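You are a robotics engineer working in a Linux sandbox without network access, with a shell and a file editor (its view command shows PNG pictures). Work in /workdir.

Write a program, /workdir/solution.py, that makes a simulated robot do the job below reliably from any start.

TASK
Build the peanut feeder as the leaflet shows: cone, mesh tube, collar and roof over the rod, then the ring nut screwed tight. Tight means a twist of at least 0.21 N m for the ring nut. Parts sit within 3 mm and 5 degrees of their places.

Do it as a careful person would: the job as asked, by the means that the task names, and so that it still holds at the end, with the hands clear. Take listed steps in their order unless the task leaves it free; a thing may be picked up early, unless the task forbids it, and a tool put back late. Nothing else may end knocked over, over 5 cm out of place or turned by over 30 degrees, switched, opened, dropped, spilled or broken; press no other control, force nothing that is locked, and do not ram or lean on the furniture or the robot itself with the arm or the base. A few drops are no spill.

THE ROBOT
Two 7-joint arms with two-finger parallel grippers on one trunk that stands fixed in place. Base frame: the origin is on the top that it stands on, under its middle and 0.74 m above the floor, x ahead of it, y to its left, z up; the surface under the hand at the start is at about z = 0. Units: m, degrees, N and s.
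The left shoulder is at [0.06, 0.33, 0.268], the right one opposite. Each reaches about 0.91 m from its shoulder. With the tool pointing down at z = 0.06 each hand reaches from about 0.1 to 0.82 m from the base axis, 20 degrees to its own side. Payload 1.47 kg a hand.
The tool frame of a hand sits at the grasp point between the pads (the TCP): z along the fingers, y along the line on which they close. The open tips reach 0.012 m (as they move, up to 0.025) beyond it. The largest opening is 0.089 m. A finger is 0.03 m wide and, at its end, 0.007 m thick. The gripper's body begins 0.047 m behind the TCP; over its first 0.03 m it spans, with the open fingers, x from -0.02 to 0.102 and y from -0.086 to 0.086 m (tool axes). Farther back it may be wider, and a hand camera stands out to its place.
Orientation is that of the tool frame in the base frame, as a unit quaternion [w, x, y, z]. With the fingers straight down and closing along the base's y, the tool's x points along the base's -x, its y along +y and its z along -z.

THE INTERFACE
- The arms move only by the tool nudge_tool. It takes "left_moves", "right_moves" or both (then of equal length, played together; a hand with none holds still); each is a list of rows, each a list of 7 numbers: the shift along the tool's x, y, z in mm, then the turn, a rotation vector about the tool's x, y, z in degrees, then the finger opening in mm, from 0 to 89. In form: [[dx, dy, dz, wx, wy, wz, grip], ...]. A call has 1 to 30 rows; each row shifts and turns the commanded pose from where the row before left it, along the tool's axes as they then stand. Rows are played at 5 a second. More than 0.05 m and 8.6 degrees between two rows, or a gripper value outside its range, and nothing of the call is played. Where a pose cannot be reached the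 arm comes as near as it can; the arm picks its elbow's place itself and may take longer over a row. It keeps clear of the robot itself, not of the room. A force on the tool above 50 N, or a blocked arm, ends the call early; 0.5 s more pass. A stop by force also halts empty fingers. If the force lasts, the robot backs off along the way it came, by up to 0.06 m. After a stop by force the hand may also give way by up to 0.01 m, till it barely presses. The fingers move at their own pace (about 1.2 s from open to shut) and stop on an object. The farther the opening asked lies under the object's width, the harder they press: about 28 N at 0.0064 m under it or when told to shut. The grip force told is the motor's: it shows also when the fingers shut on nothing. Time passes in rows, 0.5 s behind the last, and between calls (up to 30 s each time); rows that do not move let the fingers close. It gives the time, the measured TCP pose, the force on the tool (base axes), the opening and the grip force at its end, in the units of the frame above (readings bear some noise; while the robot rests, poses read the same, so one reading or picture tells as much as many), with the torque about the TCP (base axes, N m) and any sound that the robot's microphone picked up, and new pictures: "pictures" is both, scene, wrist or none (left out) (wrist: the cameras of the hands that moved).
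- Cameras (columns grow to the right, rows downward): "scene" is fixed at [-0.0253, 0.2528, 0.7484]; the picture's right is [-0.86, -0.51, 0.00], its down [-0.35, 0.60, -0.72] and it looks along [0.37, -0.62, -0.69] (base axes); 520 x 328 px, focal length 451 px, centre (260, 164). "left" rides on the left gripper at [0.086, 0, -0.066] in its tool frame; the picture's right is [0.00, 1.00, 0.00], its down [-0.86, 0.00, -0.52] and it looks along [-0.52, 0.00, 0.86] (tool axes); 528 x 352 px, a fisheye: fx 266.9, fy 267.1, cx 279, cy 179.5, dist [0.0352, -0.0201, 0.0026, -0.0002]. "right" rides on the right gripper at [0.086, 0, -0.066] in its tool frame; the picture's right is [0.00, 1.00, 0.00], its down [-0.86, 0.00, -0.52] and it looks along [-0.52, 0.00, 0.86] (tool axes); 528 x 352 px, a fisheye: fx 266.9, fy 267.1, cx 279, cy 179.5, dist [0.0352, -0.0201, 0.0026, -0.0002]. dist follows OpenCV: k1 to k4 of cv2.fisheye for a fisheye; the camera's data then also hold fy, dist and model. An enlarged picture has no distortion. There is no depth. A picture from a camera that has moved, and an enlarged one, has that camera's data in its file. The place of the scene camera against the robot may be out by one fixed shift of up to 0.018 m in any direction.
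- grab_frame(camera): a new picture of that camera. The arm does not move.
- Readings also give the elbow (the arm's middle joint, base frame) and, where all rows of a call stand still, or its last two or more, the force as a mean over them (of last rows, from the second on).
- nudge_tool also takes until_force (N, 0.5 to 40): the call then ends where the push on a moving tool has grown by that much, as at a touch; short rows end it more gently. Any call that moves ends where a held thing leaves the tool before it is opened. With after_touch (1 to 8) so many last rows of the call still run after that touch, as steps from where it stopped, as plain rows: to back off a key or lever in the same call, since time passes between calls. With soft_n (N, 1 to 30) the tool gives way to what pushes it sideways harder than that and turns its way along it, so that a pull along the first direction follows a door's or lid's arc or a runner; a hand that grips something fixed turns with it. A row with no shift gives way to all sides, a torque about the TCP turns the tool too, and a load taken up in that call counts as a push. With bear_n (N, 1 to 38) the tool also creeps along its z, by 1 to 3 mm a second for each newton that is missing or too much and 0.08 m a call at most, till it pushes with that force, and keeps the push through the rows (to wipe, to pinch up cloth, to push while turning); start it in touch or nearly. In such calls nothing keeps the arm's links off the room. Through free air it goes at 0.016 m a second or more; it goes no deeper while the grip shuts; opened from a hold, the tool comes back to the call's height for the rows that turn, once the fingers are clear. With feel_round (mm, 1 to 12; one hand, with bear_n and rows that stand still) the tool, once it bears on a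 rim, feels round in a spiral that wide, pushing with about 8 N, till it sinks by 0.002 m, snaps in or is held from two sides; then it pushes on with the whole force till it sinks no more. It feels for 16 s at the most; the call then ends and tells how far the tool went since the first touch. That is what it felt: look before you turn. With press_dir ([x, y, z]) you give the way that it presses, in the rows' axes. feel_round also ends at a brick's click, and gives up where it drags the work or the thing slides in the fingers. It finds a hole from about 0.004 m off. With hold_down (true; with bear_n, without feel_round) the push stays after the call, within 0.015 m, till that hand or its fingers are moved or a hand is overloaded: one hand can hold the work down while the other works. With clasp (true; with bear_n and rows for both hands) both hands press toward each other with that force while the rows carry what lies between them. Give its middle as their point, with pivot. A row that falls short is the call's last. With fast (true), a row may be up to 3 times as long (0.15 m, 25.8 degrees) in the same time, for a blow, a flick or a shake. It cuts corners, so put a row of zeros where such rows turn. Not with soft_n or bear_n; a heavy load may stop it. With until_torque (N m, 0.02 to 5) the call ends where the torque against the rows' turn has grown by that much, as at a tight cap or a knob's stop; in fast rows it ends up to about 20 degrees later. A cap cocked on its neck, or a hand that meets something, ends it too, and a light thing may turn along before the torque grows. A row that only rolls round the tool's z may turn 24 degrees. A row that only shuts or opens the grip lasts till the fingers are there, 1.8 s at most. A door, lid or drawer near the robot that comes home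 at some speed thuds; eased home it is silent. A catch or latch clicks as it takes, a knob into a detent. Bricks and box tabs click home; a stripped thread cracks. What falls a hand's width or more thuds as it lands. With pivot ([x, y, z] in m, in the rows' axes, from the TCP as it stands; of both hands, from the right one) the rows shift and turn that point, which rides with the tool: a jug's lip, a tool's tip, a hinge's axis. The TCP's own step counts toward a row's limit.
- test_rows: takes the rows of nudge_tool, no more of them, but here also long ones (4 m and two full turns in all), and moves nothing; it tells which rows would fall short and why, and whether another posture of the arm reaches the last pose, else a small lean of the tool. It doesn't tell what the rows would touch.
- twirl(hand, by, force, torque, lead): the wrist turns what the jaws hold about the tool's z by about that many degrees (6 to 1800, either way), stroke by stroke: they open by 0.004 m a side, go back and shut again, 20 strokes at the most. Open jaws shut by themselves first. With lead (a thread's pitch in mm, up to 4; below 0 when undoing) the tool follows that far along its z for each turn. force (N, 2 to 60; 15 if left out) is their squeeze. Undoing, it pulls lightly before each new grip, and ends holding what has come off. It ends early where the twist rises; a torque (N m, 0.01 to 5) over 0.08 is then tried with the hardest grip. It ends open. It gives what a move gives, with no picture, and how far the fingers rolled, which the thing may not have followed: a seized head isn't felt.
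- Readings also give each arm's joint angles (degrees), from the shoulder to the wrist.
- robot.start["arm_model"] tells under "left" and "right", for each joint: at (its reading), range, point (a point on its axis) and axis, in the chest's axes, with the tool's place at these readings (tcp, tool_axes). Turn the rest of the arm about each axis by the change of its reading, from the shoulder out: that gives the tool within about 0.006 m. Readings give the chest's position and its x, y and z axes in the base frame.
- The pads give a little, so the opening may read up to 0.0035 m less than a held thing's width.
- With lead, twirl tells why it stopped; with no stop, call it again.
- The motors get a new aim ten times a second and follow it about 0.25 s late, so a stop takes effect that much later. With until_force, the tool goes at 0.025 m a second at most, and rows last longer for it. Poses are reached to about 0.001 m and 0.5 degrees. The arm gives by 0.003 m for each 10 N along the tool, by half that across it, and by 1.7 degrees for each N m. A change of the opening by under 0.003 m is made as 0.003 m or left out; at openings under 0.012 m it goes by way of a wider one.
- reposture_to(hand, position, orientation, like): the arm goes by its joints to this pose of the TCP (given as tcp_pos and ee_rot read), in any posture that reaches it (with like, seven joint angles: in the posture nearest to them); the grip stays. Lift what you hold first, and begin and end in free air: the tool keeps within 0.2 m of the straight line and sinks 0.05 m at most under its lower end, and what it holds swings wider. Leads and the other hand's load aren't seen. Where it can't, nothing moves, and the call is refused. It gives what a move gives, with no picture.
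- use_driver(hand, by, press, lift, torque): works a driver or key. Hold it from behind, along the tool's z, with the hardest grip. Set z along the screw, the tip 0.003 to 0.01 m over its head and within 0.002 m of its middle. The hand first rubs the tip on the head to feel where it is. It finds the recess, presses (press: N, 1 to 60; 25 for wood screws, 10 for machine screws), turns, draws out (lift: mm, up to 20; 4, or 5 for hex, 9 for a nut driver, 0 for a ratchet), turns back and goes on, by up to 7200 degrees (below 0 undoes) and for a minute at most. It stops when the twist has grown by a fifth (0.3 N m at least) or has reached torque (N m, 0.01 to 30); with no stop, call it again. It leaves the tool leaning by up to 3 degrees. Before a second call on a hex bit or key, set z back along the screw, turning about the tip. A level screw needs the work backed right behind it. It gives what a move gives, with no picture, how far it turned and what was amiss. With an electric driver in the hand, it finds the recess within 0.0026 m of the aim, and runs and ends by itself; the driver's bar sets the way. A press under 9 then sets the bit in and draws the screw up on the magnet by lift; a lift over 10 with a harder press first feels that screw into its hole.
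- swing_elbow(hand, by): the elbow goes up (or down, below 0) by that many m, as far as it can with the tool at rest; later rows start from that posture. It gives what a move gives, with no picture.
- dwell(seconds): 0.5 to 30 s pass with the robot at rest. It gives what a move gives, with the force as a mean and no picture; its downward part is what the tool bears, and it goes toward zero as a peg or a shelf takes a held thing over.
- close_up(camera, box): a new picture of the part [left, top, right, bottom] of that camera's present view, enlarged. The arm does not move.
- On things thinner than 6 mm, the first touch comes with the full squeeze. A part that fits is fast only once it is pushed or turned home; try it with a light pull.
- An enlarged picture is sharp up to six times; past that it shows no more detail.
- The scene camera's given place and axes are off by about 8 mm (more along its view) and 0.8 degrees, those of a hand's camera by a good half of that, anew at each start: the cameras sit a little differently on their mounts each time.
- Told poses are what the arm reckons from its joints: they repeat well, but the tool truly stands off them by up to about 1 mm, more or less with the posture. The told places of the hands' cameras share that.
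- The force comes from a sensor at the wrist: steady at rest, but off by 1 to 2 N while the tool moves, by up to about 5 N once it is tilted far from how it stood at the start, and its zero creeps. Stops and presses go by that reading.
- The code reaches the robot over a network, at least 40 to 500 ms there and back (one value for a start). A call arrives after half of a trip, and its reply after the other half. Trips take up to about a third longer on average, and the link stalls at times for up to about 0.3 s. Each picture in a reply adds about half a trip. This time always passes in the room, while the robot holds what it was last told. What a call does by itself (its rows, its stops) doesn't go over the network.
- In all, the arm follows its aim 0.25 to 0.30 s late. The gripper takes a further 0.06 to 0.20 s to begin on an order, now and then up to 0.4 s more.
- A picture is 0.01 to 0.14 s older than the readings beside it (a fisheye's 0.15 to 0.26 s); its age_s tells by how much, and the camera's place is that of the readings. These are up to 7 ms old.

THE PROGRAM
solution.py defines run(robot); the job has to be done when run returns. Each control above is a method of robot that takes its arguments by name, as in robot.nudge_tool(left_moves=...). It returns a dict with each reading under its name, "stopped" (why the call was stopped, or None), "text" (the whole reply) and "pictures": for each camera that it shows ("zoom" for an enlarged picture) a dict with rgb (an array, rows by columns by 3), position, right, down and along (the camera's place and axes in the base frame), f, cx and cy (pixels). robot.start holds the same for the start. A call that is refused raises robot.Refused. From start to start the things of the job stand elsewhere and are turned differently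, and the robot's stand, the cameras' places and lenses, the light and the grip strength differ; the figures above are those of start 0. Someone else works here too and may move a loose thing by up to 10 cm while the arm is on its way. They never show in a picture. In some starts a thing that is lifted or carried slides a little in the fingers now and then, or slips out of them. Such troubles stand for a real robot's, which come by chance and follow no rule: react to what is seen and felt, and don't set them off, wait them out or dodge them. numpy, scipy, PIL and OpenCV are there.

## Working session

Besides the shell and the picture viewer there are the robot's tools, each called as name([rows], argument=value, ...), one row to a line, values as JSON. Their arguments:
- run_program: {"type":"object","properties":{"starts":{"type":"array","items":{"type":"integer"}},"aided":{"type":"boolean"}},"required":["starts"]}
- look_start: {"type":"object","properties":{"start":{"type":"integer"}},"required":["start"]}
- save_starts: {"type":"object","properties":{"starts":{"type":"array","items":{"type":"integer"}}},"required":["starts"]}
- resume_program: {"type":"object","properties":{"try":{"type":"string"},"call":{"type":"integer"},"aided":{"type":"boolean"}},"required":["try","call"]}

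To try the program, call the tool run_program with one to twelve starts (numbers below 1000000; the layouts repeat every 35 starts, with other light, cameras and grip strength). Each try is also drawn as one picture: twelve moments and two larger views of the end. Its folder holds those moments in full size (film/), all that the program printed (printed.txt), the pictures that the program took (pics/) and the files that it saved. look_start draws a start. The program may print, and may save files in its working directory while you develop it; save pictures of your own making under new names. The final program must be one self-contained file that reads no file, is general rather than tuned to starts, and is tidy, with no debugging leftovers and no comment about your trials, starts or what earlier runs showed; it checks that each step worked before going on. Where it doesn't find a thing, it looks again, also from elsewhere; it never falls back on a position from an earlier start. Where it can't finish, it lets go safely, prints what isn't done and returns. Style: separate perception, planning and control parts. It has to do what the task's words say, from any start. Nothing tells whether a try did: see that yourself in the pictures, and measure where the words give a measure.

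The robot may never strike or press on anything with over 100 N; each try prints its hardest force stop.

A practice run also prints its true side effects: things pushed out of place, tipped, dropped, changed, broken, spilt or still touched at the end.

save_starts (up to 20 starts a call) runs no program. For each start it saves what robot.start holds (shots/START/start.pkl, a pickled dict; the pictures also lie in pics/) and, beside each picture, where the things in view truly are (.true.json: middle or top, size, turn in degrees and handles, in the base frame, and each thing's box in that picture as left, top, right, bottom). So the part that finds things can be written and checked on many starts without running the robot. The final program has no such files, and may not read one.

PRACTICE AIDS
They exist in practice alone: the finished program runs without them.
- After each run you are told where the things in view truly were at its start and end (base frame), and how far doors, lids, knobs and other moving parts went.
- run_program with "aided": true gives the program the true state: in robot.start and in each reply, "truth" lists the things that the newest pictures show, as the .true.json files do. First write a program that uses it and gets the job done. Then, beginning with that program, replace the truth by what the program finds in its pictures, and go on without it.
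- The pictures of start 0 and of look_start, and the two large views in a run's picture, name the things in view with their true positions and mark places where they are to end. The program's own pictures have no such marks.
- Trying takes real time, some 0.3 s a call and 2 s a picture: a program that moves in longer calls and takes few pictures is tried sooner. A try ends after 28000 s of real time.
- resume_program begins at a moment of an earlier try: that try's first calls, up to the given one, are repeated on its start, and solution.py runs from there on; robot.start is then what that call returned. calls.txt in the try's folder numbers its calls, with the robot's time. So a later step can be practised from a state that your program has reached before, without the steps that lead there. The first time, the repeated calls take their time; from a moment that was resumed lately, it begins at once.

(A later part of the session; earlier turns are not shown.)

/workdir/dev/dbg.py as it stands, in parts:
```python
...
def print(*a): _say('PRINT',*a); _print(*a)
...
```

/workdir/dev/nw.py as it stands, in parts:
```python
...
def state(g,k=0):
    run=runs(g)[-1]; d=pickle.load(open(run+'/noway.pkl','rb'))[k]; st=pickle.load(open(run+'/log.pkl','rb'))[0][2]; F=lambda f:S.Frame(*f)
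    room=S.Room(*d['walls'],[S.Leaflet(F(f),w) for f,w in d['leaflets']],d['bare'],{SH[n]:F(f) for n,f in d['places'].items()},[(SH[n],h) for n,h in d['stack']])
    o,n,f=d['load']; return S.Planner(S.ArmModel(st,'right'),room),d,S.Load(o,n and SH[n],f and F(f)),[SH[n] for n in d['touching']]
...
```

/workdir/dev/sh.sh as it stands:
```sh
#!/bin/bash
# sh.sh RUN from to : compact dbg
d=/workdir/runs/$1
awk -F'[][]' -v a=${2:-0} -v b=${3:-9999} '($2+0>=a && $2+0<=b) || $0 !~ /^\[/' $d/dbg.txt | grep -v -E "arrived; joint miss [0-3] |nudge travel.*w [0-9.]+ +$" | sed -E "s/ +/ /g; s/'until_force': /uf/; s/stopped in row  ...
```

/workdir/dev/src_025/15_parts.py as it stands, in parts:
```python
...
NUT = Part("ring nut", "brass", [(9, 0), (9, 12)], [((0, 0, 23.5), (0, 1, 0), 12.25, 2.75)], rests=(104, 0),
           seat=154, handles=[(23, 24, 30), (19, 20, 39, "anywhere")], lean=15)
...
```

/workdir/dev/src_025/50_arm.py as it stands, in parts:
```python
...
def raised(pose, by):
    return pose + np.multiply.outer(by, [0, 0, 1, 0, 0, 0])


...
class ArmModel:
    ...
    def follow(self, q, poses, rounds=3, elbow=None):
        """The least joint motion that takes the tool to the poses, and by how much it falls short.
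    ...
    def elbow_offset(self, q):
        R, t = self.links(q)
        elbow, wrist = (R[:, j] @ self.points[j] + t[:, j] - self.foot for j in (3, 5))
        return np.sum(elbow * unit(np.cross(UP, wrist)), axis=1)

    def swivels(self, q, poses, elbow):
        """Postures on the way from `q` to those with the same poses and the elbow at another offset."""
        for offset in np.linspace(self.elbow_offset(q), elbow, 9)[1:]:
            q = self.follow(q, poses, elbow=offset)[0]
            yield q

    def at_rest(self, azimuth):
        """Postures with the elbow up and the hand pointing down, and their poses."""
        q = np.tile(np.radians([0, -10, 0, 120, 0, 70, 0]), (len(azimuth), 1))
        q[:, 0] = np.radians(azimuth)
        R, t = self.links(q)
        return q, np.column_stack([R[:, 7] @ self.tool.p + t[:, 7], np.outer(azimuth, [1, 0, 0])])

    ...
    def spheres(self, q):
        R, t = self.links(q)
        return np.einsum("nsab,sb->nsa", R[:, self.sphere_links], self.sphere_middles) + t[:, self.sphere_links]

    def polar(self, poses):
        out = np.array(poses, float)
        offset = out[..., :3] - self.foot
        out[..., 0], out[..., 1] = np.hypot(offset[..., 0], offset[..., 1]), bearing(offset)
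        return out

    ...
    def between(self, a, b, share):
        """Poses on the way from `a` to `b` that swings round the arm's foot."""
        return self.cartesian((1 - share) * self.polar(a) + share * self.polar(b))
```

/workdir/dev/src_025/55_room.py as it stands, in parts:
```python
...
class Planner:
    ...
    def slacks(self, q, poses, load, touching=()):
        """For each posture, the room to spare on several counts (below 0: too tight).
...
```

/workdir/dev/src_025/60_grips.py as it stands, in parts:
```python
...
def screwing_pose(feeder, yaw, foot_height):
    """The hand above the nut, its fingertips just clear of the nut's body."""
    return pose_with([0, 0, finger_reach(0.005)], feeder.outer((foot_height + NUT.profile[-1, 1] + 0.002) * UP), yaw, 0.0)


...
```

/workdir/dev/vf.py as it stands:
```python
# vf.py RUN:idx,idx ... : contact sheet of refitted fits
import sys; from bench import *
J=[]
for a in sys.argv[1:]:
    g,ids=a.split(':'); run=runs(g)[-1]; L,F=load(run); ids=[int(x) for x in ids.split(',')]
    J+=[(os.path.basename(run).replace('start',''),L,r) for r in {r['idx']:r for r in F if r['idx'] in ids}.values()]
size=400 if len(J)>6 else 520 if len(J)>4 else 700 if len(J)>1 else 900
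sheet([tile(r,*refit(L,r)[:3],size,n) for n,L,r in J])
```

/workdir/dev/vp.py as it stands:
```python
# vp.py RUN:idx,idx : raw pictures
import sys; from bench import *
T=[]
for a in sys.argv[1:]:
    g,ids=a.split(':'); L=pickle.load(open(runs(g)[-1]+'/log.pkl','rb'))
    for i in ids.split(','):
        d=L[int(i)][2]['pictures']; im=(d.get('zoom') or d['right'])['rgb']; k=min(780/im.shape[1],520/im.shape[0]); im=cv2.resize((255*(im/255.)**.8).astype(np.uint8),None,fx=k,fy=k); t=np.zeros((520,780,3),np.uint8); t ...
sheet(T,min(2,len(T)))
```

```bash
cd /workdir/dev && cat > t_el.py <<'E'
from nw import *
pl,d,load,touch=state(sys.argv[1]); arm=pl.arm
print(d['walls'],np.degrees(arm.limits).round().tolist())
feeder=pl.room.places[S.DISH]; print(feeder.p)
for dz in (0,0.06):
  pose=S.raised(S.screwing_pose(feeder,40.,S.NUT.seat),dz)[None]
  first=arm.polar(pose); q,rest=arm.at_rest(first[:,1])
  for share in np.linspace(0,1,9)[1:]: q,sh=arm.follow(q,arm.between(rest,pose,share),rounds=2)
  print('dz',dz,np.degrees(q).round(),sh,arm.elbow_offset(q))
  for el in np.arange(-.28,.29,.04):
    q2=list(arm.swivels(q,pose,el))[-1]; q2,sh=arm.follow(q2,pose)
    print('%.2f'%el,np.degrees(q2).round(),'%.3f'%sh[0],{k:round(1000*v[0]) for k,v in pl.slacks(q2,pose,load,touch).items() if v[0]<.03}, arm.spheres(q2)[0,arm.sphere_links==3][-1])
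E
OMP_NUM_THREADS=1 python3 t_el.py 025_start22
```

```text
(np.float64(-0.49250000000001304), np.float64(0.6950000000000007)) [[-175.0, 175.0], [-116.0, 118.0], [-175.0, 175.0], [-3.0, 181.0], [-175.0, 175.0], [-95.0, 178.0], [-175.0, 175.0]]
[ 0.187 -0.225  0.   ]
dz 0 [[ 40. -71.  -0. 169.  -0.  82.  -0.]] [0.004] [-0.]
-0.28 [[ 86. -85. -32. 167. -32.  96.  39.]] 0.000 {'arm and furniture': -191} [ 0.066 -0.619  0.34 ]
-0.24 [[ 74. -79. -26. 168. -25.  90.  29.]] 0.000 {'arm and furniture': -194} [ 0.005 -0.604  0.372]
-0.20 [[ 66. -76. -20. 169. -20.  87.  22.]] 0.000 {'arm and furniture': -188, 'joints': 28} [-0.032 -0.587  0.388]
-0.16 [[ 60. -74. -16. 169. -15.  85.  17.]] 0.000 {'arm and furniture': -178, 'joints': 27} [-0.061 -0.569  0.398]
-0.12 [[ 55. -73. -12. 169. -11.  83.  12.]] 0.000 {'arm and furniture': -180, 'joints': 26} [-0.085 -0.552  0.404]
-0.08 [[ 49. -72.  -8. 169.  -7.  83.   8.]] 0.000 {'arm and furniture': -183, 'joints': 26} [-0.106 -0.534  0.408]
-0.04 [[ 45. -72.  -4. 169.  -4.  82.   4.]] 0.000 {'arm and furniture': -180, 'joints': 26} [-0.124 -0.516  0.41 ]
0.00 [[ 40. -71.   0. 169.  -0.  82.  -0.]] 0.000 {'arm and furniture': -165, 'joints': 26} [-0.141 -0.497  0.411]
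0.04 [[ 35. -72.   4. 169.   4.  82.  -4.]] 0.000 {'arm and furniture': -148, 'joints': 26} [-0.156 -0.477  0.41 ]
0.08 [[ 30. -72.   8. 169.   7.  83.  -8.]] 0.000 {'arm and furniture': -129, 'joints': 26} [-0.171 -0.456  0.408]
0.12 [[ 25. -73.  12. 169.  11.  83. -13.]] 0.000 {'arm and furniture': -108, 'joints': 26} [-0.184 -0.432  0.404]
0.16 [[ 19. -74.  16. 169.  15.  85. -18.]] 0.000 {'arm and furniture': -83, 'joints': 27} [-0.197 -0.406  0.398]
0.20 [[ 13. -76.  20. 169.  20.  87. -23.]] 0.000 {'arm and furniture': -52, 'joints': 28} [-0.209 -0.374  0.388]
0.24 [[  5. -79.  26. 168.  25.  90. -29.]] 0.000 {'arm and furniture': -12} [-0.219 -0.334  0.372]
0.28 [[ -6. -85.  32. 167.  32.  96. -39.]] 0.000 {'hand and upper arm': 17} [-0.223 -0.272  0.34 ]
dz 0.06 [[ 40. -69.  -0. 159.  -0.  90.  -0.]] [0.003] [-0.]
-0.28 [[ 92. -81. -26. 156. -27. 102.  41.]] 0.000 {'arm and furniture': -177} [ 0.092 -0.611  0.361]
-0.24 [[ 77. -75. -21. 158. -20.  96.  30.]] 0.000 {'arm and furniture': -186} [ 0.019 -0.598  0.391]
-0.20 [[ 69. -72. -17. 158. -16.  94.  23.]] 0.000 {'arm and furniture': -181} [-0.022 -0.582  0.404]
-0.16 [[ 62. -71. -13. 158. -12.  92.  17.]] 0.000 {'arm and furniture': -172} [-0.053 -0.565  0.412]
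-0.12 [[ 56. -70.  -9. 159.  -9.  91.  12.]] 0.000 {'arm and furniture': -169} [-0.078 -0.547  0.418]
-0.08 [[ 50. -69.  -6. 159.  -6.  90.   8.]] 0.000 {'arm and furniture': -173} [-0.099 -0.53   0.421]
-0.04 [[ 45. -69.  -3. 159.  -3.  90.   4.]] 0.000 {'arm and furniture': -175} [-0.118 -0.512  0.423]
0.00 [[ 40. -69.   0. 159.  -0.  90.  -0.]] 0.000 {'arm and furniture': -160} [-0.135 -0.492  0.424]
0.04 [[ 35. -69.   3. 159.   3.  90.  -4.]] 0.000 {'arm and furniture': -143} [-0.151 -0.472  0.423]
0.08 [[ 29. -69.   6. 159.   6.  90.  -8.]] 0.000 {'arm and furniture': -125} [-0.165 -0.45   0.421]
0.12 [[ 24. -70.   9. 159.   9.  91. -13.]] 0.000 {'arm and furniture': -103} [-0.179 -0.426  0.418]
0.16 [[ 18. -71.  13. 158.  12.  92. -18.]] 0.000 {'arm and furniture': -78} [-0.191 -0.398  0.412]
0.20 [[ 11. -72.  17. 158.  16.  94. -23.]] 0.000 {'arm and furniture': -46} [-0.202 -0.365  0.404]
0.24 [[  2. -75.  21. 158.  20.  96. -30.]] 0.000 {'arm and furniture': -3} [-0.211 -0.322  0.391]
0.28 [[-12. -81.  26. 156.  27. 102. -42.]] 0.000 {} [-0.211 -0.247  0.361]
```

look_start(start=22)

```text
time: 0.0
left_tcp_pos: [0.4625, -0.0076, 0.2959]
left_ee_rot: [-0.001, 0.0, 1.0, 0.001]
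left_contact_force: [0.0, 0.0, 0.0]
left_ft_torque: [0.0, 0.0, 0.0]
left_grip_width: 0.0889
left_finger_force: 0.1
left_joint angles: [24.8, 9.5, 16.7, 94.5, -2.8, 76.4, -138.1]
left_elbow: [0.1431, 0.275, 0.5491]
right_tcp_pos: [0.2788, -0.3698, 0.2623]
right_ee_rot: [0.001, 0.0, 1.0, 0.001]
right_contact_force: [0.0, 0.0, 0.0]
right_ft_torque: [0.0, 0.0, 0.0]
right_grip_width: 0.0889
right_finger_force: 0.1
right_joint angles: [-55.1, -63.5, 28.6, 150.6, 25.5, 89.7, 138.5]
right_elbow: [-0.0581, -0.117, 0.44]
chest position: [-0.0001, -0.0001, 0.268]
chest axes: [[1.0, 0.0, 0.0], [0.0, 1.0, 0.0], [0.0, 0.0, 1.0]]
pictures: runs/026_start22/pics/000_scene.png, runs/026_start22/pics/000_right.png, runs/026_start22/pics/000_left.png
```

```bash
cd /workdir && bash dev/sh.sh 025_start3 140 205 170 | grep -v "fit <lambda>" | grep -v "^ " | grep -E "fit|PRINT|route|STOP" ; cd dev; OMP_NUM_THREADS=1 python3 vf.py 025_start3:152,159,200,244
```

```text
[143] reach_in<pick<fetch 11 {uf3} t 309.6 p [252.5,-572.8,23.5] F [-0.4,0.0,0.6] Tz 0.01 w 42.8 STOP8 the force on the tool changed by as much as was asked; the commande
[146] route to [185.0,-199.0,362.0,99.0,0.0,0.0] cost 0.6 min 0.6 slack 13 cpu 49
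[149] route to [198.0,-174.0,316.0,30.0,104.0,-0.0] cost 1.4 min 1.4 slack 40 cpu 50
[152] fit measure_over_rod ring nut [182.1,-183.7,188.1] match 0.00 err [0.1,-0.7,-0.4] tilt 0.2/1 yaw -59/-60.0
[152] fit measure_over_rod dish [181.5,-184.5,-0.7] match 0.00 err [-2.0,-0.9,-0.7] tilt 0.5/0
[152] PRINT Trying again to put on the ring nut: the rod does not show where it should.
[153] route to [169.0,-191.0,362.0,30.0,0.0,0.0] cost 0.7 min 0.7 slack 42 cpu 51
[156] route to [198.0,-174.0,316.0,30.0,105.0,-0.0] cost 1.5 min 1.5 slack 38 cpu 52
[159] fit measure_over_rod ring nut [182.3,-183.4,187.5] match 0.26 err [0.5,-1.4,0.0] tilt 0.7/1 yaw -58/-60.0
[159] fit measure_over_rod dish [181.6,-184.4,-0.5] match 0.00 err [-1.9,-1.0,-0.5] tilt 0.5/0
[159] PRINT Trying again to put on the ring nut: the rod does not show where it should.
[160] route to [322.0,-486.0,220.0,-195.0,0.0,0.0] cost 1.8 min 1.6 slack 40 cpu 54
[165] lower<lay_aside<add 14 {uf3} t 367.7 p [322.5,-485.7,24.6] F [-0.2,0.1,0.6] Tz 0.01 w 29.5 STOP11 the force on the tool changed by as much as was asked; the command
[167] route to [308.0,-477.0,306.0,-31.0,0.0,0.0] cost 0.0 min 0.0 slack 54 cpu 54
[170] route to [361.0,-503.0,196.0,-23.0,15.0,0.0] cost 0.7 min 0.7 slack 50 cpu 58
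[177] reach_in<pick<fetch 11 {uf3} t 395.6 p [322.9,-485.4,26.3] F [-0.5,0.0,0.7] Tz 0.01 w 42.4 STOP10 the force on the tool changed by as much as was asked; the command
[180] rise<pick<fetch 11 t 400.4 p [319.9,-485.1,197.2] F [-0.7,0.2,0.2] Tz 0.01 w 0.0 STOP10 the held thing left the tool; the commanded pose is now the measured one ['h
[181] PRINT Trying again to put on the ring nut: the ring nut slipped out of the fingers.
[181] route to [307.0,-477.0,306.0,-31.0,0.0,0.0] cost 0.0 min 0.0 slack 66 cpu 58
[184] route to [264.0,-517.0,195.0,-138.0,-8.0,0.0] cost 1.0 min 1.0 slack 39 cpu 63
[191] reach_in<pick<fetch 10 {uf3} t 424.7 p [246.2,-532.3,25.0] F [0.0,-0.3,0.8] Tz 0.01 w 42.8 STOP8 the force on the tool changed by as much as was asked; the commande
[194] route to [194.0,-163.0,313.0,-118.0,0.0,0.0] cost 0.4 min 0.4 slack 32 cpu 64
[197] route to [200.0,-174.0,287.0,-150.0,-112.0,-0.0] cost 0.2 min 0.0 slack 19 cpu 65
[200] fit measure_over_rod ring nut [182.7,-184.7,187.7] match 0.91 err [0.5,1.9,2.2] tilt 1.8/3 yaw -66/115.0
[200] fit measure_over_rod dish [181.2,-184.0,-0.1] match 0.18 err [-2.6,-1.1,-0.1] tilt 0.2/0
[200] PRINT Trying again to put on the ring nut: the rod does not show where it should.
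[201] route to [202.0,18.0,221.0,75.0,-10.0,0.0] cost 1.3 min 1.3 slack 16 cpu 66
```

View /workdir/dev/a.png

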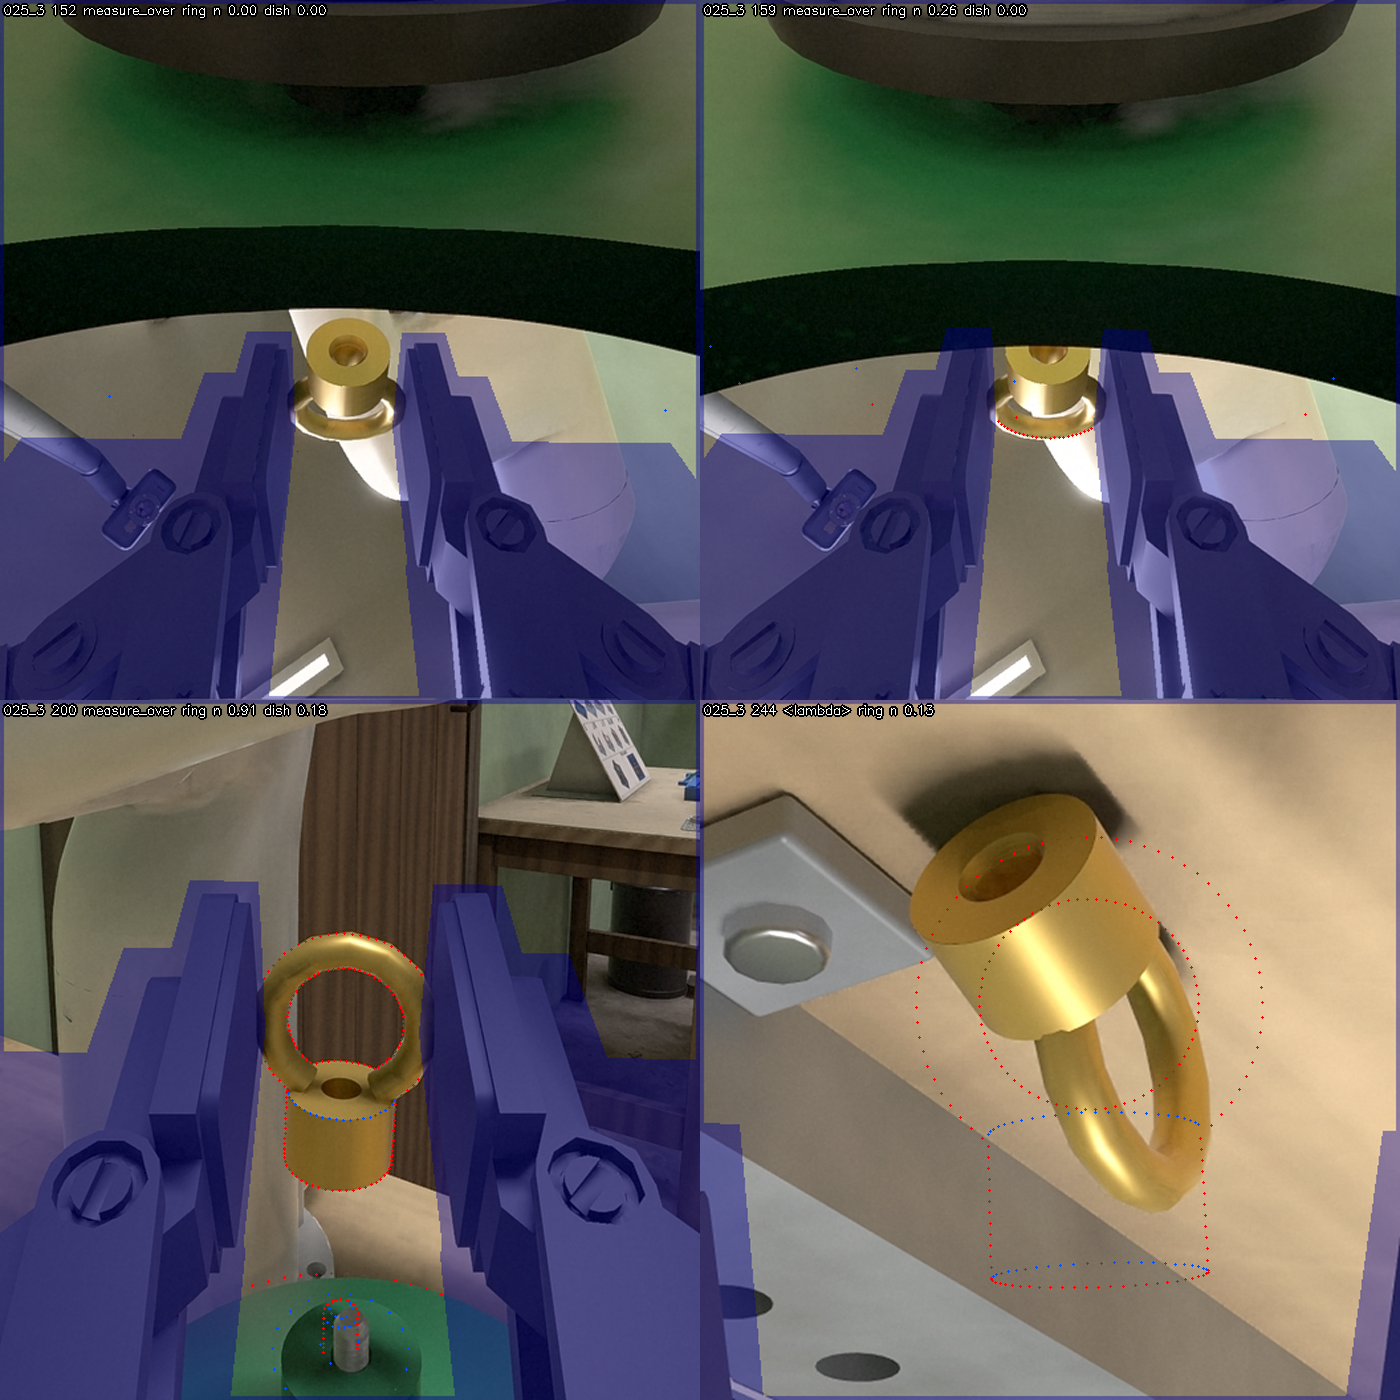

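```bash
cd /workdir && bash dev/sh.sh 025_start3 0 30 170 | grep -E "fit|PRINT|route|STOP|mount" | grep -v "<lambda>"; for r in runs/02[345]_start*; do [ -f $r/dbg.txt ] || continue; echo -n "$(basename $r): "; grep -B8 -m1 "measure_over_rod ring nut" $r/dbg.txt | grep route | tail -1 | cut -d' ' -f4-9 | tr '\n' ' '; grep -m1 -A1 "measure_over_rod ring nut" $r/dbg.txt | sed -E 's/.*match/m/; s/tilt.*//' | tr '\n' ' '; echo; done; grep -h mount runs/02[345]*/dbg.txt | cut -c1-150
```

```text
[1] route to [260.0,-433.0,367.0,-90.0,-31.0,0.0] cost 0.0 min 0.0 slack 66 cpu 0
[6] route to [320.0,-291.0,367.0,-0.0,-31.0,0.0] cost 0.0 min 0.0 slack 55 cpu 2
[10] route to [280.0,-80.0,367.0,90.0,-31.0,0.0] cost 0.1 min 0.1 slack 28 cpu 3
[12] route to [170.0,-519.0,307.0,-39.0,0.0,0.0] cost 0.4 min 0.4 slack 33 cpu 4
[15] route to [329.0,-179.0,212.0,181.0,-30.0,0.0] cost 0.8 min 0.0 slack 29 cpu 6
[18] route to [203.0,-157.0,257.0,50.0,12.0,0.0] cost 0.8 min 0.8 slack 52 cpu 6
[20] route to [250.0,-240.0,243.0,-40.0,25.0,0.0] cost 0.0 min 0.0 slack 48 cpu 7
[22] fit calibrate dish [182.7,-184.7,0.1] match 0.81 err [-0.3,-2.7,0.1] tilt 0.0/0
[22] mount [-2.2,-1.3,-1.8] [-0.07 0.63 -0.73] sd [0.27 0.42 0.38 0.05 0.05 0.1 ]
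[22] fit calibrate collar [338.2,-578.8,-0.4] match 0.95 err [-3.7,0.2,-0.4] tilt 0.1/0
[22] fit calibrate roof [416.2,-396.9,-0.1] match 0.81 err [-6.7,1.1,-0.1] tilt 0.3/0
[22] fit calibrate ring nut [246.1,-552.9,11.7] match 0.88 err [-4.1,-0.5,-0.1] tilt 104.3/104 yaw 9/8.0
[22] fit calibrate cone [380.9,-269.8,-0.2] match 0.98 err [-2.0,-3.7,-0.7] tilt 0.3/0
[22] fit calibrate mesh tube [338.9,-177.0,-0.2] match 0.70 err [-2.8,-3.4,-0.2] tilt 0.7/0
[22] fit calibrate dish [182.2,-184.4,-0.5] match 0.81 err [-0.7,-2.3,-0.5] tilt 0.1/0
[22] route to [351.0,-381.0,197.0,-105.0,35.0,0.0] cost 1.5 min 1.3 slack 54 cpu 15
023_start1: 
023_start10: 
023_start3: 
023_start4: 
023_start6: [309.0, -178.0, 246.0, -120.0, -89.0] cost m 0.62 err [-0.4, 0.5, 0.9]  m 0.64 err [0.3, 0.3, 0.1]  
023_start7: 
023_start8: 
023_start9: [265.0, -81.0, 287.0, -120.0, -112.0] cost m 0.79 err [-0.5, -0.5, 0.6]  m 0.55 err [-0.7, -0.9, -0.3]  
024_start3: 
024_start4: [339.0, -439.0, 246.0, -120.0, -89.0, 0.0] m 0.92 err [-0.1, -1.1, -0.2]  m 0.75 err [0.0, -0.9, -0.1]  
024_start7: [307.0, -309.0, 245.0, -120.0, -89.0, 0.0] m 0.96 err [0.1, 0.5, 0.4]  m 0.57 err [-0.4, -0.3, -0.4]  
024_start8: 
025_start1: [288.0, -307.0, 245.0, 60.0, -89.0, -0.0] m 0.94 err [0.2, 0.3, 1.3]  m 0.76 err [0.2, 2.0, -1.0]  
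025_start10: [397.0, -203.0, 274.0, -105.0, -104.0, -0.0] m 0.96 err [0.5, 0.1, 0.1]  m 0.63 err [0.6, 0.5, 0.1]  
025_start12: [304.0, -143.0, 274.0, -120.0, -104.0, -0.0] m 0.83 err [0.5, 1.2, 0.9]  m 0.84 err [-0.5, 0.0, -0.4]  
025_start22: [201.0, -211.0, 247.0, -135.0, -90.0, 0.0] m 0.84 err [0.9, 1.8, -0.0]  m 0.73 err [0.2, 1.3, 0.1]  
025_start3: [198.0, -174.0, 316.0, 30.0, 104.0, -0.0] m 0.00 err [0.1, -0.7, -0.4]  m 0.00 err [-2.0, -0.9, -0.7]  
025_start8: 
[29] mount [-2.0, -0.3, 4.7] [-0.2   0.06 -0.18] sd [0.26 0.36 0.38 0.04 0.05 0.1 ]
[21] mount [-3.3, -1.7, 5.3] [ 0.14 -0.66  0.52] sd [0.28 0.38 0.38 0.05 0.05 0.1 ]
[26] mount [-2.5, 0.1, -1.4] [ 0.08  0.74 -0.62] sd [0.3  0.62 0.4  0.1  0.05 0.09]
[21] mount [5.7, -2.3, 6.9] [ 0.11 -0.54  0.77] sd [0.3  0.4  0.38 0.05 0.05 0.1 ]
[35] mount [-2.8, 2.7, -9.9] [-0.4   0.34 -0.22] sd [0.29 0.4  0.39 0.05 0.05 0.1 ]
[36] mount [-4.9, -0.0, -10.8] [-0.54  0.79 -0.01] sd [0.3  0.44 0.41 0.06 0.05 0.11]
[22] mount [1.0, 4.3, 0.7] [0.08 0.69 0.4 ] sd [0.28 0.4  0.38 0.05 0.05 0.1 ]
[27] mount [2.1, -7.3, -9.9] [-0.33 -0.38  0.27] sd [0.28 0.41 0.38 0.05 0.05 0.1 ]
[270]    nudge roll<screw<tighten 8 {'bear_n': 5, 'until_torque': 0.08} t 570.5 p [254.7, -98.7, 187.9] F [-0.9, 0.5, 0.2] Tz -0.07 w 5.6 stopped in r
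[24] mount [-1.2, 1.1, -1.7] [ 0.27  0.55 -0.45] sd [0.32 0.54 0.39 0.08 0.07 0.1 ]
[30] mount [-2.3, -0.9, -2.3] [ 0.01  0.61 -0.59] sd [0.3  0.44 0.38 0.06 0.05 0.09]
[21] mount [5.8, -2.4, 6.9] [ 0.13 -0.56  0.77] sd [0.3  0.4  0.38 0.05 0.05 0.1 ]
[26] mount [-4.9, 0.0, -10.8] [-0.57  0.82 -0.06] sd [0.3  0.41 0.4  0.05 0.05 0.11]
[277]    nudge roll<screw<tighten 8 {'bear_n': 5, 'until_torque': 0.08} t 595.8 p [296.2, -325.8, 187.7] F [-1.0, -0.2, 0.7] Tz -0.07 w 5.5 stopped in
[22] mount [0.9, 3.9, 0.4] [0.04 0.69 0.42] sd [0.28 0.4  0.38 0.05 0.05 0.1 ]
[29] mount [-2.0, -0.5, 5.0] [-0.2   0.04 -0.18] sd [0.26 0.36 0.38 0.04 0.04 0.1 ]
[21] mount [-3.3, -1.5, 5.4] [ 0.15 -0.62  0.47] sd [0.28 0.38 0.38 0.05 0.05 0.1 ]
[233]    nudge roll<screw<tighten 8 {'bear_n': 5, 'until_torque': 0.08} t 481.4 p [392.7, -220.3, 188.3] F [0.3, -0.1, 0.6] Tz -0.1 w 5.5 stopped in r
[23] mount [-2.6, -1.9, 0.9] [-0.15  0.05 -0.28] sd [0.28 0.42 0.38 0.05 0.05 0.1 ]
[22] mount [-0.4, 4.6, -0.4] [-0.07  0.31  0.05] sd [0.37 0.46 0.43 0.05 0.05 0.08]
[22] mount [-2.2, -1.3, -1.8] [-0.07  0.63 -0.73] sd [0.27 0.42 0.38 0.05 0.05 0.1 ]
[22] mount [1.2, 4.3, 0.7] [0.1  0.71 0.4 ] sd [0.28 0.4  0.38 0.05 0.05 0.1 ]
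```

```bash
cd /workdir && cat dev/bench.py dev/ed.py dev/build.sh; bash dev/sh.sh 025_start1 140 205 150 | grep -v "fit <lambda>" | grep -v "^ " 
```

```text
# bench.py RUNGLOB [filter] : rerun logged fits with the current source
import sys,pickle,glob,os,types,time,numpy as np,cv2
src=''.join(open(f).read() for f in sorted(glob.glob('/workdir/src/*.py')))
S=types.ModuleType('S'); sys.modules['S']=S; exec(src,S.__dict__)
SH={s.name:s for s in (S.DISH,S.ROD,*S.PARTS)}
TN={'dish':'feeder dish','cone':'feeder cone','mesh tube':'mesh tube','collar':'tube collar','roof':'feeder roof','ring nut':'ring nut'}
def load(run): return pickle.load(open(run+'/log.pkl','rb')),pickle.load(open(run+'/fits.pkl','rb'))
def setup(L,r):
    F=lambda f:S.Frame(*f); mount=F(r['mount']); pics=[]
    for i,free in r['pics']:
        d=L[i][2]['pictures']; p=S.Picture(d.get('zoom') or d['right'],mount,r['wood']); p.free=np.unpackbits(free)[:p.free.size].reshape(p.free.shape).astype(np.float32); pics.append(p)
    things=[S.Thing([(SH[n],h) for n,h in l],F(pl),db,ax,me and tuple(SH[n] for n in me)) for l,pl,db,ax,me in r['things']]
    return things,pics,mount,[(SH[n],F(f)) for n,f in r['obs']]
def truth(L,r):
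    i=r['pics'][-1][0]
    T={}
    for k in range(i+1):
        for t in L[k][2].get('truth') or []: T[t['name']]=t
    return T
def err(T,t):
    sh,pl=t.bodies()[0]; tr=T.get(TN[sh.name])
    if not tr: return np.full(3,np.nan),np.nan
    return 1000*(pl.outer((0.079 if sh is S.DISH else .0195 if sh is S.NUT else sh.height/2)*S.UP)-tr['centre']),pl.tilt-tr['tilt']
def refit(L,r,hook=None):
    things,pics,mount,obs=setup(L,r); reach=r['reach']
    if hook: reach=hook(r,things,pics) or reach
    fit=S.Fit(things,pics,mount,r['cert'],obs).run(reach,r.get('shifts',())); return things,pics,obs,fit
def tile(r,things,pics,obs,size,label='',crop=False):
    p=pics[-1]; im=p.rgb.copy(); im=(255*(im/255.)**.75).astype(np.uint8); im[p.free<.5]=im[p.free<.5]*0.6+np.array([0,0,60]); k=size/max(im.shape[:2])
    im=cv2.resize(im,None,fx=k,fy=k,interpolation=cv2.INTER_AREA if k<1 else cv2.INTER_CUBIC); t=np.zeros((size,size,3),np.uint8); t[:im.shape[0],:im.shape[1]]=im[:size,:size]
    A=[b for th in things for b in th.bodies()]+list(obs)
    for th in things:
        for sh,f in th.bodies():
            if th.measured and sh not in th.measured: continue
            pts,_,outer,_=S.visible_outline(p,sh,f,[],[b for b in A if b[0] is not sh])
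            for (u,v),o in zip(p.project(pts),outer): cv2.circle(t,(int((u+.5)*k),int((v+.5)*k)),1 if size>380 else 0,(255,0,0) if o else (0,80,255),-1)
    s='%s %d %s %s'%(label,r['idx'],r['who'][:12],' '.join('%s %.2f'%(th.layers[0][0].name[:6],th.match) for th in things))
    for c,w in (((0,0,0),3),((255,255,255),1)): cv2.putText(t,s,(3,14),0,.42,c,w)
    return t
def sheet(T,c=None):
    c=c or (4 if len(T)>6 else 3 if len(T)>4 else min(2,len(T)))
    while len(T)%c: T.append(T[0]*0)
    if os.path.exists('/workdir/dev/a.png'): os.remove('/workdir/dev/a.png')
    cv2.imwrite('/workdir/dev/a.png',np.vstack([np.hstack(T[i:i+c]) for i in range(0,len(T),c)])[...,::-1])
def runs(g): return [r for x in g.split('+') for r in sorted(glob.glob('/workdir/runs/'+x+('' if x[-1].isdigit() and 'start' in x else '*')))]
if __name__=='__main__':
    for run in runs(sys.argv[1]):
        L,F=load(run)
        for r in F:
            name=r['things'][0][0][0][0]
            if len(sys.argv)>2 and not eval(sys.argv[2],dict(r,name=name)): continue
            t0=time.time(); things,pics,obs,fit=refit(L,r); T=truth(L,r)
            print(r['idx'],r['who'][:12],*['%s m %.2f(%.2f) e %s t %.1f |'%(t.layers[0][0].name,t.match,o[1],err(T,t)[0].round(1).tolist(),err(T,t)[1]) for t,o in zip(things,r['out'])],'%.1fs'%(time.time()-t0))
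def sub(f,a,b):
    f='/workdir/src/'+f if not f.startswith(('/','src','dev')) else f
    s=open(f).read(); assert s.count(a)==1,(f,a,s.count(a)); open(f,'w').write(s.replace(a,b))
#!/bin/bash
# build.sh [final|extra.py]
cd /workdir
if [ "$1" = final ]; then cat src/*.py > solution.py; else cat src/*.py dev/dbg.py $1 > solution.py; fi
python3 -c "import solution"; python3 -m pyflakes solution.py 2>/dev/null | head
[141] route to [288.0,-307.0,245.0,60.0,-89.0,-0.0] cost 3.0 min 0.0 slack 16 cpu 43
[143] go<thread<add 2 t 312.5 p [288.2,-308.2,201.5] F [-1.6,0.9,-0.3] Tz -0.24 w 30.1 
[144] fit measure_over_rod ring nut [298.3,-289.8,185.8] match 0.94 err [0.2,0.3,1.3] tilt 0.4/1 yaw 148/148.0
[144] fit measure_over_rod dish [297.9,-289.7,-1.0] match 0.76 err [0.2,2.0,-1.0] tilt 0.3/0
[145] go<lower_to_seat<thread 1 t 314.6 p [288.4,-308.4,178.2] F [-1.6,1.1,-0.4] Tz -0.26 w 30.1 
[146] lower_to_seat<thread<add 1 t 315.6 p [288.5,-308.4,178.4] F [-1.6,1.2,-0.3] Tz -0.25 w 30.1 
[147] lower<lower_to_seat<thread 10 {uf4} t 317.8 p [288.3,-309.9,171.1] F [-2.0,0.0,-0.2] Tz -0.24 w 30.1 STOP8 the force on the tool changed by as m
[148] go<thread<add 1 t 318.7 p [288.5,-309.0,191.8] F [-1.7,1.3,-0.1] Tz -0.28 w 30.1 
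[149] fit measure_over_rod ring nut [298.6,-289.8,176.6] match 0.91 err [0.7,-0.1,1.1] tilt 0.7/0 yaw 147/148.0
[149] fit measure_over_rod dish [298.2,-290.3,-1.1] match 0.81 err [0.6,2.2,-1.1] tilt 0.4/0
[150] go<lower_to_seat<thread 1 t 320.8 p [288.8,-309.6,177.7] F [-1.5,1.0,-0.7] Tz -0.23 w 30.1 
[151] lower_to_seat<thread<add 1 t 321.8 p [289.8,-307.9,179.2] F [-1.6,1.0,-0.5] Tz -0.25 w 30.1 
[152] lower<lower_to_seat<thread 1 {uf4} t 322.7 p [289.7,-309.7,175.7] F [-1.2,0.8,-0.5] Tz -0.2 w 30.1 
[153] lower<lower_to_seat<thread 9 {uf4} t 324.1 p [289.5,-309.1,174.6] F [-1.5,0.6,0.2] Tz -0.23 w 30.1 STOP3 the force on the tool changed by as muc
[154] go<thread<add 1 t 325.0 p [290.2,-309.3,194.4] F [-1.7,1.1,-0.3] Tz -0.26 w 30.1 
[155] fit measure_over_rod ring nut [299.9,-290.7,178.9] match 0.93 err [0.1,0.5,1.4] tilt 0.9/1 yaw 147/148.0
[155] fit measure_over_rod dish [298.2,-290.3,-1.1] match 0.78 err [0.5,2.3,-1.1] tilt 0.4/0
[156] go<lower_to_seat<thread 1 t 327.6 p [288.1,-311.1,178.4] F [-1.6,1.1,-0.4] Tz -0.26 w 30.1 
[157] lower_to_seat<thread<add 1 t 328.5 p [288.1,-311.1,178.4] F [-1.5,1.0,-0.2] Tz -0.23 w 30.1 
[158] lower<lower_to_seat<thread 1 {uf4} t 329.4 p [288.2,-311.3,175.9] F [-1.6,1.0,-0.2] Tz -0.24 w 30.1 
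[159] lower<lower_to_seat<thread 9 {uf4} t 331.2 p [288.5,-311.7,171.0] F [-1.3,1.2,0.5] Tz -0.27 w 30.1 STOP6 the force on the tool changed by as muc
[160] go<thread<add 1 t 332.3 p [288.0,-311.3,192.0] F [-1.4,1.2,-0.1] Tz -0.23 w 30.1 
[160] PRINT Trying again to put on the ring nut: the ring nut stops +2.9 mm from its seat.
[161] rise<travel<view 3 t 333.7 p [287.4,-311.4,244.3] F [-1.6,1.0,-0.3] Tz -0.24 w 30.1 
[161] route to [290.0,-309.0,317.0,60.0,0.0,0.0] cost 0.0 min 0.0 slack 19 cpu 46
[164] route to [288.0,-311.0,245.0,60.0,-89.0,-0.0] cost 2.7 min 0.0 slack 18 cpu 47
[166] go<thread<add 2 t 344.2 p [288.2,-310.6,202.2] F [-1.4,0.8,-0.1] Tz -0.21 w 30.1 
[167] fit measure_over_rod ring nut [298.1,-291.4,186.7] match 0.94 err [0.1,0.3,1.2] tilt 1.0/1 yaw 147/148.0
[167] fit measure_over_rod dish [298.0,-292.1,-0.9] match 0.76 err [0.1,1.8,-0.9] tilt 0.1/0
[168] go<lower_to_seat<thread 1 t 346.3 p [288.8,-311.0,178.9] F [-1.6,1.1,-0.2] Tz -0.25 w 30.1 
[169] lower_to_seat<thread<add 1 t 347.2 p [287.7,-311.7,179.0] F [-1.5,1.0,-0.2] Tz -0.23 w 30.1 
[170] lower<lower_to_seat<thread 1 {uf4} t 348.2 p [288.7,-310.8,177.0] F [-1.6,1.0,-0.3] Tz -0.25 w 30.1 
[171] lower<lower_to_seat<thread 9 {uf4} t 350.2 p [288.3,-311.9,171.5] F [-2.2,-0.8,1.5] Tz -0.28 w 30.1 STOP6 the force on the tool changed by as mu
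[172] go<thread<add 1 t 351.2 p [288.3,-310.6,192.9] F [-1.6,1.1,-0.5] Tz -0.26 w 30.1 
[173] fit measure_over_rod ring nut [297.9,-291.6,177.0] match 0.92 err [-0.0,0.2,1.5] tilt 0.7/0 yaw 147/148.0
[173] fit measure_over_rod dish [298.1,-292.4,-0.7] match 0.82 err [0.2,2.4,-0.7] tilt 0.1/0
[174] go<lower_to_seat<thread 1 t 353.5 p [289.5,-310.6,177.5] F [-1.9,1.1,-0.5] Tz -0.29 w 30.1 
[175] lower_to_seat<thread<add 1 t 354.4 p [288.6,-310.7,179.1] F [-1.7,1.1,-0.5] Tz -0.27 w 30.1 
[176] lower<lower_to_seat<thread 10 {uf4} t 356.3 p [289.0,-309.9,175.0] F [-1.7,1.0,0.4] Tz -0.27 w 30.1 STOP6 the force on the tool changed by as mu
[177] go<thread<add 1 t 357.2 p [289.2,-310.0,194.6] F [-1.7,0.8,-0.6] Tz -0.23 w 30.1 
[178] fit measure_over_rod ring nut [298.8,-291.5,179.2] match 0.93 err [-0.1,0.6,1.7] tilt 0.2/1 yaw 147/148.0
[178] fit measure_over_rod dish [298.2,-292.4,-0.4] match 0.87 err [0.3,2.3,-0.4] tilt 0.2/0
[179] go<lower_to_seat<thread 1 t 359.3 p [288.2,-313.0,179.0] F [-1.5,0.9,-0.3] Tz -0.22 w 30.1 
[180] lower_to_seat<thread<add 1 t 360.2 p [288.2,-312.9,179.0] F [-1.5,1.0,-0.3] Tz -0.23 w 30.1 
[181] lower<lower_to_seat<thread 1 {uf4} t 361.3 p [287.7,-312.2,177.0] F [-1.8,1.0,-0.4] Tz -0.27 w 30.1 
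[182] lower<lower_to_seat<thread 9 {uf4} t 363.2 p [288.2,-312.9,171.4] F [-0.5,1.0,0.4] Tz -0.28 w 30.1 STOP6 the force on the tool changed by as muc
[183] go<thread<add 1 t 364.2 p [288.0,-312.8,192.2] F [-1.6,1.1,-0.6] Tz -0.25 w 30.1 
[183] PRINT Trying again to put on the ring nut: the ring nut stops +2.6 mm from its seat.
[184] rise<travel<lay_aside 3 t 365.9 p [286.8,-312.3,242.6] F [-1.5,1.1,-0.4] Tz -0.25 w 30.1 
[184] route to [381.0,-155.0,222.0,30.0,15.0,0.0] cost 0.9 min 0.9 slack 19 cpu 50
[186] lower<lay_aside<add 30 {uf3} t 378.3 p [381.8,-156.7,73.4] F [0.1,0.0,0.5] Tz -0.02 w 30.1 
[187] lower<lay_aside<add 7 {uf3} t 380.4 p [381.0,-155.7,40.7] F [0.1,0.3,0.4] Tz 0.0 w 30.1 
[188] lower<lay_aside<add 14 {uf3} t 383.3 p [381.3,-155.2,27.8] F [-0.1,0.3,1.3] Tz -0.01 w 30.1 STOP11 the force on the tool changed by as much as w
[189] set_fingers<release<lay_aside 1 t 384.7 p [381.4,-155.3,27.8] F [0.1,0.2,0.8] Tz -0.01 w 45.6 
[190] rise<lay_aside<add 9 t 387.2 p [387.6,-151.8,195.7] F [-0.1,0.0,0.7] Tz -0.02 w 45.6 
[190] route to [372.0,-161.0,311.0,29.0,0.0,0.0] cost 0.0 min 0.0 slack 66 cpu 50
[193] route to [419.0,-133.0,196.0,28.0,15.0,0.0] cost 0.6 min 0.6 slack 66 cpu 55
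[196] go<pick<fetch 5 {uf10} t 403.1 p [391.1,-148.5,76.5] F [0.2,0.1,0.8] Tz -0.01 w 42.9 
[198] go<pick<fetch 1 t 404.5 p [387.4,-151.4,57.6] F [0.2,-0.4,0.7] Tz -0.03 w 42.9 
[199] go<reach_in<pick 6 {uf8} t 406.4 p [379.8,-153.9,31.8] F [0.2,0.1,0.8] Tz -0.02 w 42.9 
[200] reach_in<pick<fetch 10 {uf3} t 408.9 p [379.9,-155.5,26.6] F [0.0,0.3,1.2] Tz -0.01 w 42.9 STOP9 the force on the tool changed by as much as was
[201] reach_in<pick<fetch 1 t 409.8 p [380.1,-153.8,27.5] F [0.1,0.0,0.7] Tz -0.03 w 42.9 
[202] set_fingers<pick<fetch 1 t 411.4 p [380.2,-153.7,27.8] F [0.2,0.4,1.9] Tz -0.02 w 29.6 
[203] rise<pick<fetch 11 t 414.3 p [379.2,-154.7,222.2] F [0.3,0.0,0.1] Tz -0.03 w 29.6 
[203] route to [282.0,-304.0,318.0,29.0,0.0,0.0] cost 0.0 min 0.0 slack 66 cpu 56
```

```bash
cd /workdir && bash dev/sh.sh 025_start22 58 78 150 | grep -v "fit <lambda>"; bash dev/sh.sh 025_start12 160 180 150 | grep -v "fit <lambda>"; cd dev; OMP_NUM_THREADS=1 python3 nw.py 025_start12 | head -12; OMP_NUM_THREADS=1 python3 vp.py 025_start22:68,75
```

```text
[59] route to [190.0,-228.0,296.0,-15.0,20.0,0.0] cost 2.1 min 1.0 slack 16 cpu 28
[61] go<thread<add 1 t 159.3 p [190.4,-228.0,298.0] F [-0.1,-0.1,-0.8] Tz 0.03 w 54.8 
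[62] fit measure_over_rod mesh tube [187.5,-226.6,188.8] match 0.51 err [0.7,1.5,0.8] tilt 0.2/0
[62] fit measure_over_rod dish [188.0,-227.2,0.1] match 0.64 err [-0.1,1.8,0.1] tilt 0.1/0
[63] go<lower_to_seat<thread 1 t 162.2 p [190.5,-228.6,272.8] F [-0.2,0.2,-0.6] Tz 0.03 w 54.8 
[64] lower_to_seat<thread<add 1 t 163.2 p [190.6,-228.6,273.7] F [0.0,0.2,-0.7] Tz 0.03 w 54.8 
[65] lower<lower_to_seat<thread 29 {uf7} t 169.8 p [188.6,-227.7,132.2] F [-0.1,-0.2,-0.4] Tz 0.03 w 54.8 
[66] lower<lower_to_seat<thread 17 {uf7} t 172.8 p [189.9,-227.6,120.1] F [-0.4,-0.2,0.4] Tz 0.01 w 54.8 STOP12 the force on the tool changed by as mu
[67] go<thread<add 1 t 173.8 p [189.4,-227.6,139.9] F [0.1,0.2,-1.0] Tz 0.03 w 54.8 
[68] PRINT Trying again to put on the mesh tube: the mesh tube does not show in the hand as it should.
[69] rise<travel<view 8 t 182.8 p [188.7,-227.7,296.5] F [-0.2,0.1,-1.1] Tz 0.01 w 54.8 
[69] route to [318.0,-93.0,301.0,45.0,32.0,0.0] cost 1.6 min 1.6 slack 8 cpu 36
[72] route to [189.0,-227.0,296.0,-15.0,20.0,0.0] cost 2.2 min 1.0 slack 34 cpu 36
[74] go<thread<add 1 t 193.2 p [189.3,-227.3,296.8] F [-0.1,0.0,-1.6] Tz 0.01 w 54.8 
[75] fit measure_over_rod mesh tube [188.6,-225.0,178.0] match 0.46 err [0.2,1.2,1.0] tilt 1.9/2
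[75] fit measure_over_rod dish [187.2,-225.4,0.3] match 0.65 err [1.1,1.6,0.3] tilt 0.0/0
[76] go<lower_to_seat<thread 1 t 196.0 p [184.2,-225.5,283.4] F [0.0,-0.3,-0.9] Tz 0.02 w 54.8 
[77] lower_to_seat<thread<add 1 t 197.0 p [184.3,-225.5,283.5] F [0.0,-0.2,-0.9] Tz 0.02 w 54.8 
[78] lower<lower_to_seat<thread 29 {uf7} t 203.6 p [184.0,-225.9,142.8] F [-0.1,-0.3,-0.7] Tz 0.01 w 54.8 
[160] route to [154.0,89.0,194.0,104.0,0.0,0.0] cost 2.0 min 2.0 slack 48 cpu 49
[163] go<pick<fetch 4 {uf10} t 387.4 p [153.0,88.7,75.7] F [0.3,-0.5,-0.2] Tz 0.0 w 42.4 
[165] go<pick<fetch 1 t 388.8 p [153.1,89.5,54.8] F [0.4,-0.4,-0.7] Tz 0.0 w 42.4 
[166] go<reach_in<pick 6 {uf8} t 390.8 p [154.7,89.2,30.4] F [0.1,-0.4,-0.4] Tz -0.01 w 42.4 
[167] reach_in<pick<fetch 11 {uf3} t 393.3 p [153.6,89.4,23.5] F [0.0,0.0,0.2] Tz 0.0 w 42.8 STOP9 the force on the tool changed by as much as was ask
[168] reach_in<pick<fetch 1 t 394.3 p [153.6,89.4,24.3] F [0.1,-0.5,-0.4] Tz 0.0 w 42.4 
[169] set_fingers<pick<fetch 1 t 395.8 p [153.8,89.7,25.2] F [0.3,-0.2,-0.1] Tz 0.0 w 29.5 
[170] rise<pick<fetch 11 t 398.8 p [154.0,88.8,218.9] F [-0.2,-0.2,-0.8] Tz 0.0 w 29.5 
[170] route to [289.0,-128.0,315.0,104.0,12.0,0.0] cost 0.9 min 0.9 slack 39 cpu 50
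[173] NOWAY from [ 0.291 -0.128 0.314 104.434 11.834 0.272] [ 31. -29. 14. 129. -3. 86. -62.] min cost 0.6 [ 0.3 -0.142 0.274 -105. -104.315 -0. ]
[173] PRINT Trying again to put on the ring nut: no safe way for the arm.
[173] route to [290.0,-129.0,315.0,104.0,12.0,0.0] cost 0.9 min 0.9 slack 60 cpu 51
[176] route to [304.0,-143.0,274.0,-120.0,-104.0,-0.0] cost 3.6 min 0.6 slack 4 SWING cpu 53
[177] repos swing_through<travel<thread 0 t 409.3 p [289.6,-128.0,314.0] F [0.4,-0.3,-0.7] Tz -0.01 w 29.5 
[178] repos swing_through<travel<thread 0 t 410.4 p [289.5,-128.1,314.1] F [0.4,-0.4,-0.7] Tz -0.02 w 29.5 
{'arm and furniture': 61, 'hand and furniture': 199, 'hand and parts': 66, 'hand and its work': 288, 'hand and table': 943, 'hand and column': 223, 'hand and upper arm': 165, 'joints': 147}
cost 0.6 [   0.3     -0.142    0.274 -105.    -104.315   -0.   ] [   0.3     -0.142    0.173 -105.    -104.315   -0.   ]
    {'least': -64, 'arm and furniture': -64} [-22. -98.  78. 139.  15.  78.  72.] {'least': -1000, 'arm and furniture': -52}
    {'least': -38, 'arm and furniture': -38} [ -14. -107.   72.  143.   16.   83.   63.] {'least': -1000, 'arm and furniture': -59}
    {'least': -61, 'arm and furniture': -61} [-22. -95.  80. 139.  14.  76.  76.] {'least': -1000, 'arm and furniture': -52}
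    {'least': -33, 'arm and furniture': -33} [-25. -71.  68. 133.   2.  58.  70.] {'least': -1000, 'arm and furniture': -51}
cost 3.6 [   0.304   -0.143    0.274 -120.    -104.315   -0.   ] [   0.304   -0.143    0.173 -120.    -104.315   -0.   ]
    {'least': -52, 'arm and furniture': -52} [-21. -93.  75. 140.  16.  76.  71.] {'least': -1000, 'arm and furniture': -9}
    {'least': -33, 'arm and furniture': -33} [ -13. -102.   68.  143.   16.   82.   62.] {'least': -1000, 'arm and furniture': -17}
    {'least': -53, 'arm and furniture': -53} [-21. -89.  77. 140.  14.  75.  75.] {'least': -1000, 'arm and furniture': -6}
    {'least': -47, 'arm and furniture': -47} [-36. -70.  74. 120.  -2.  74.  80.] {'least': -1000, 'arm and furniture': 3}
    {'least': -62, 'joints': -62} [  53.   34.  -11.   79.   -7.  157. -193.] {'least': -77, 'joints': -77}
```

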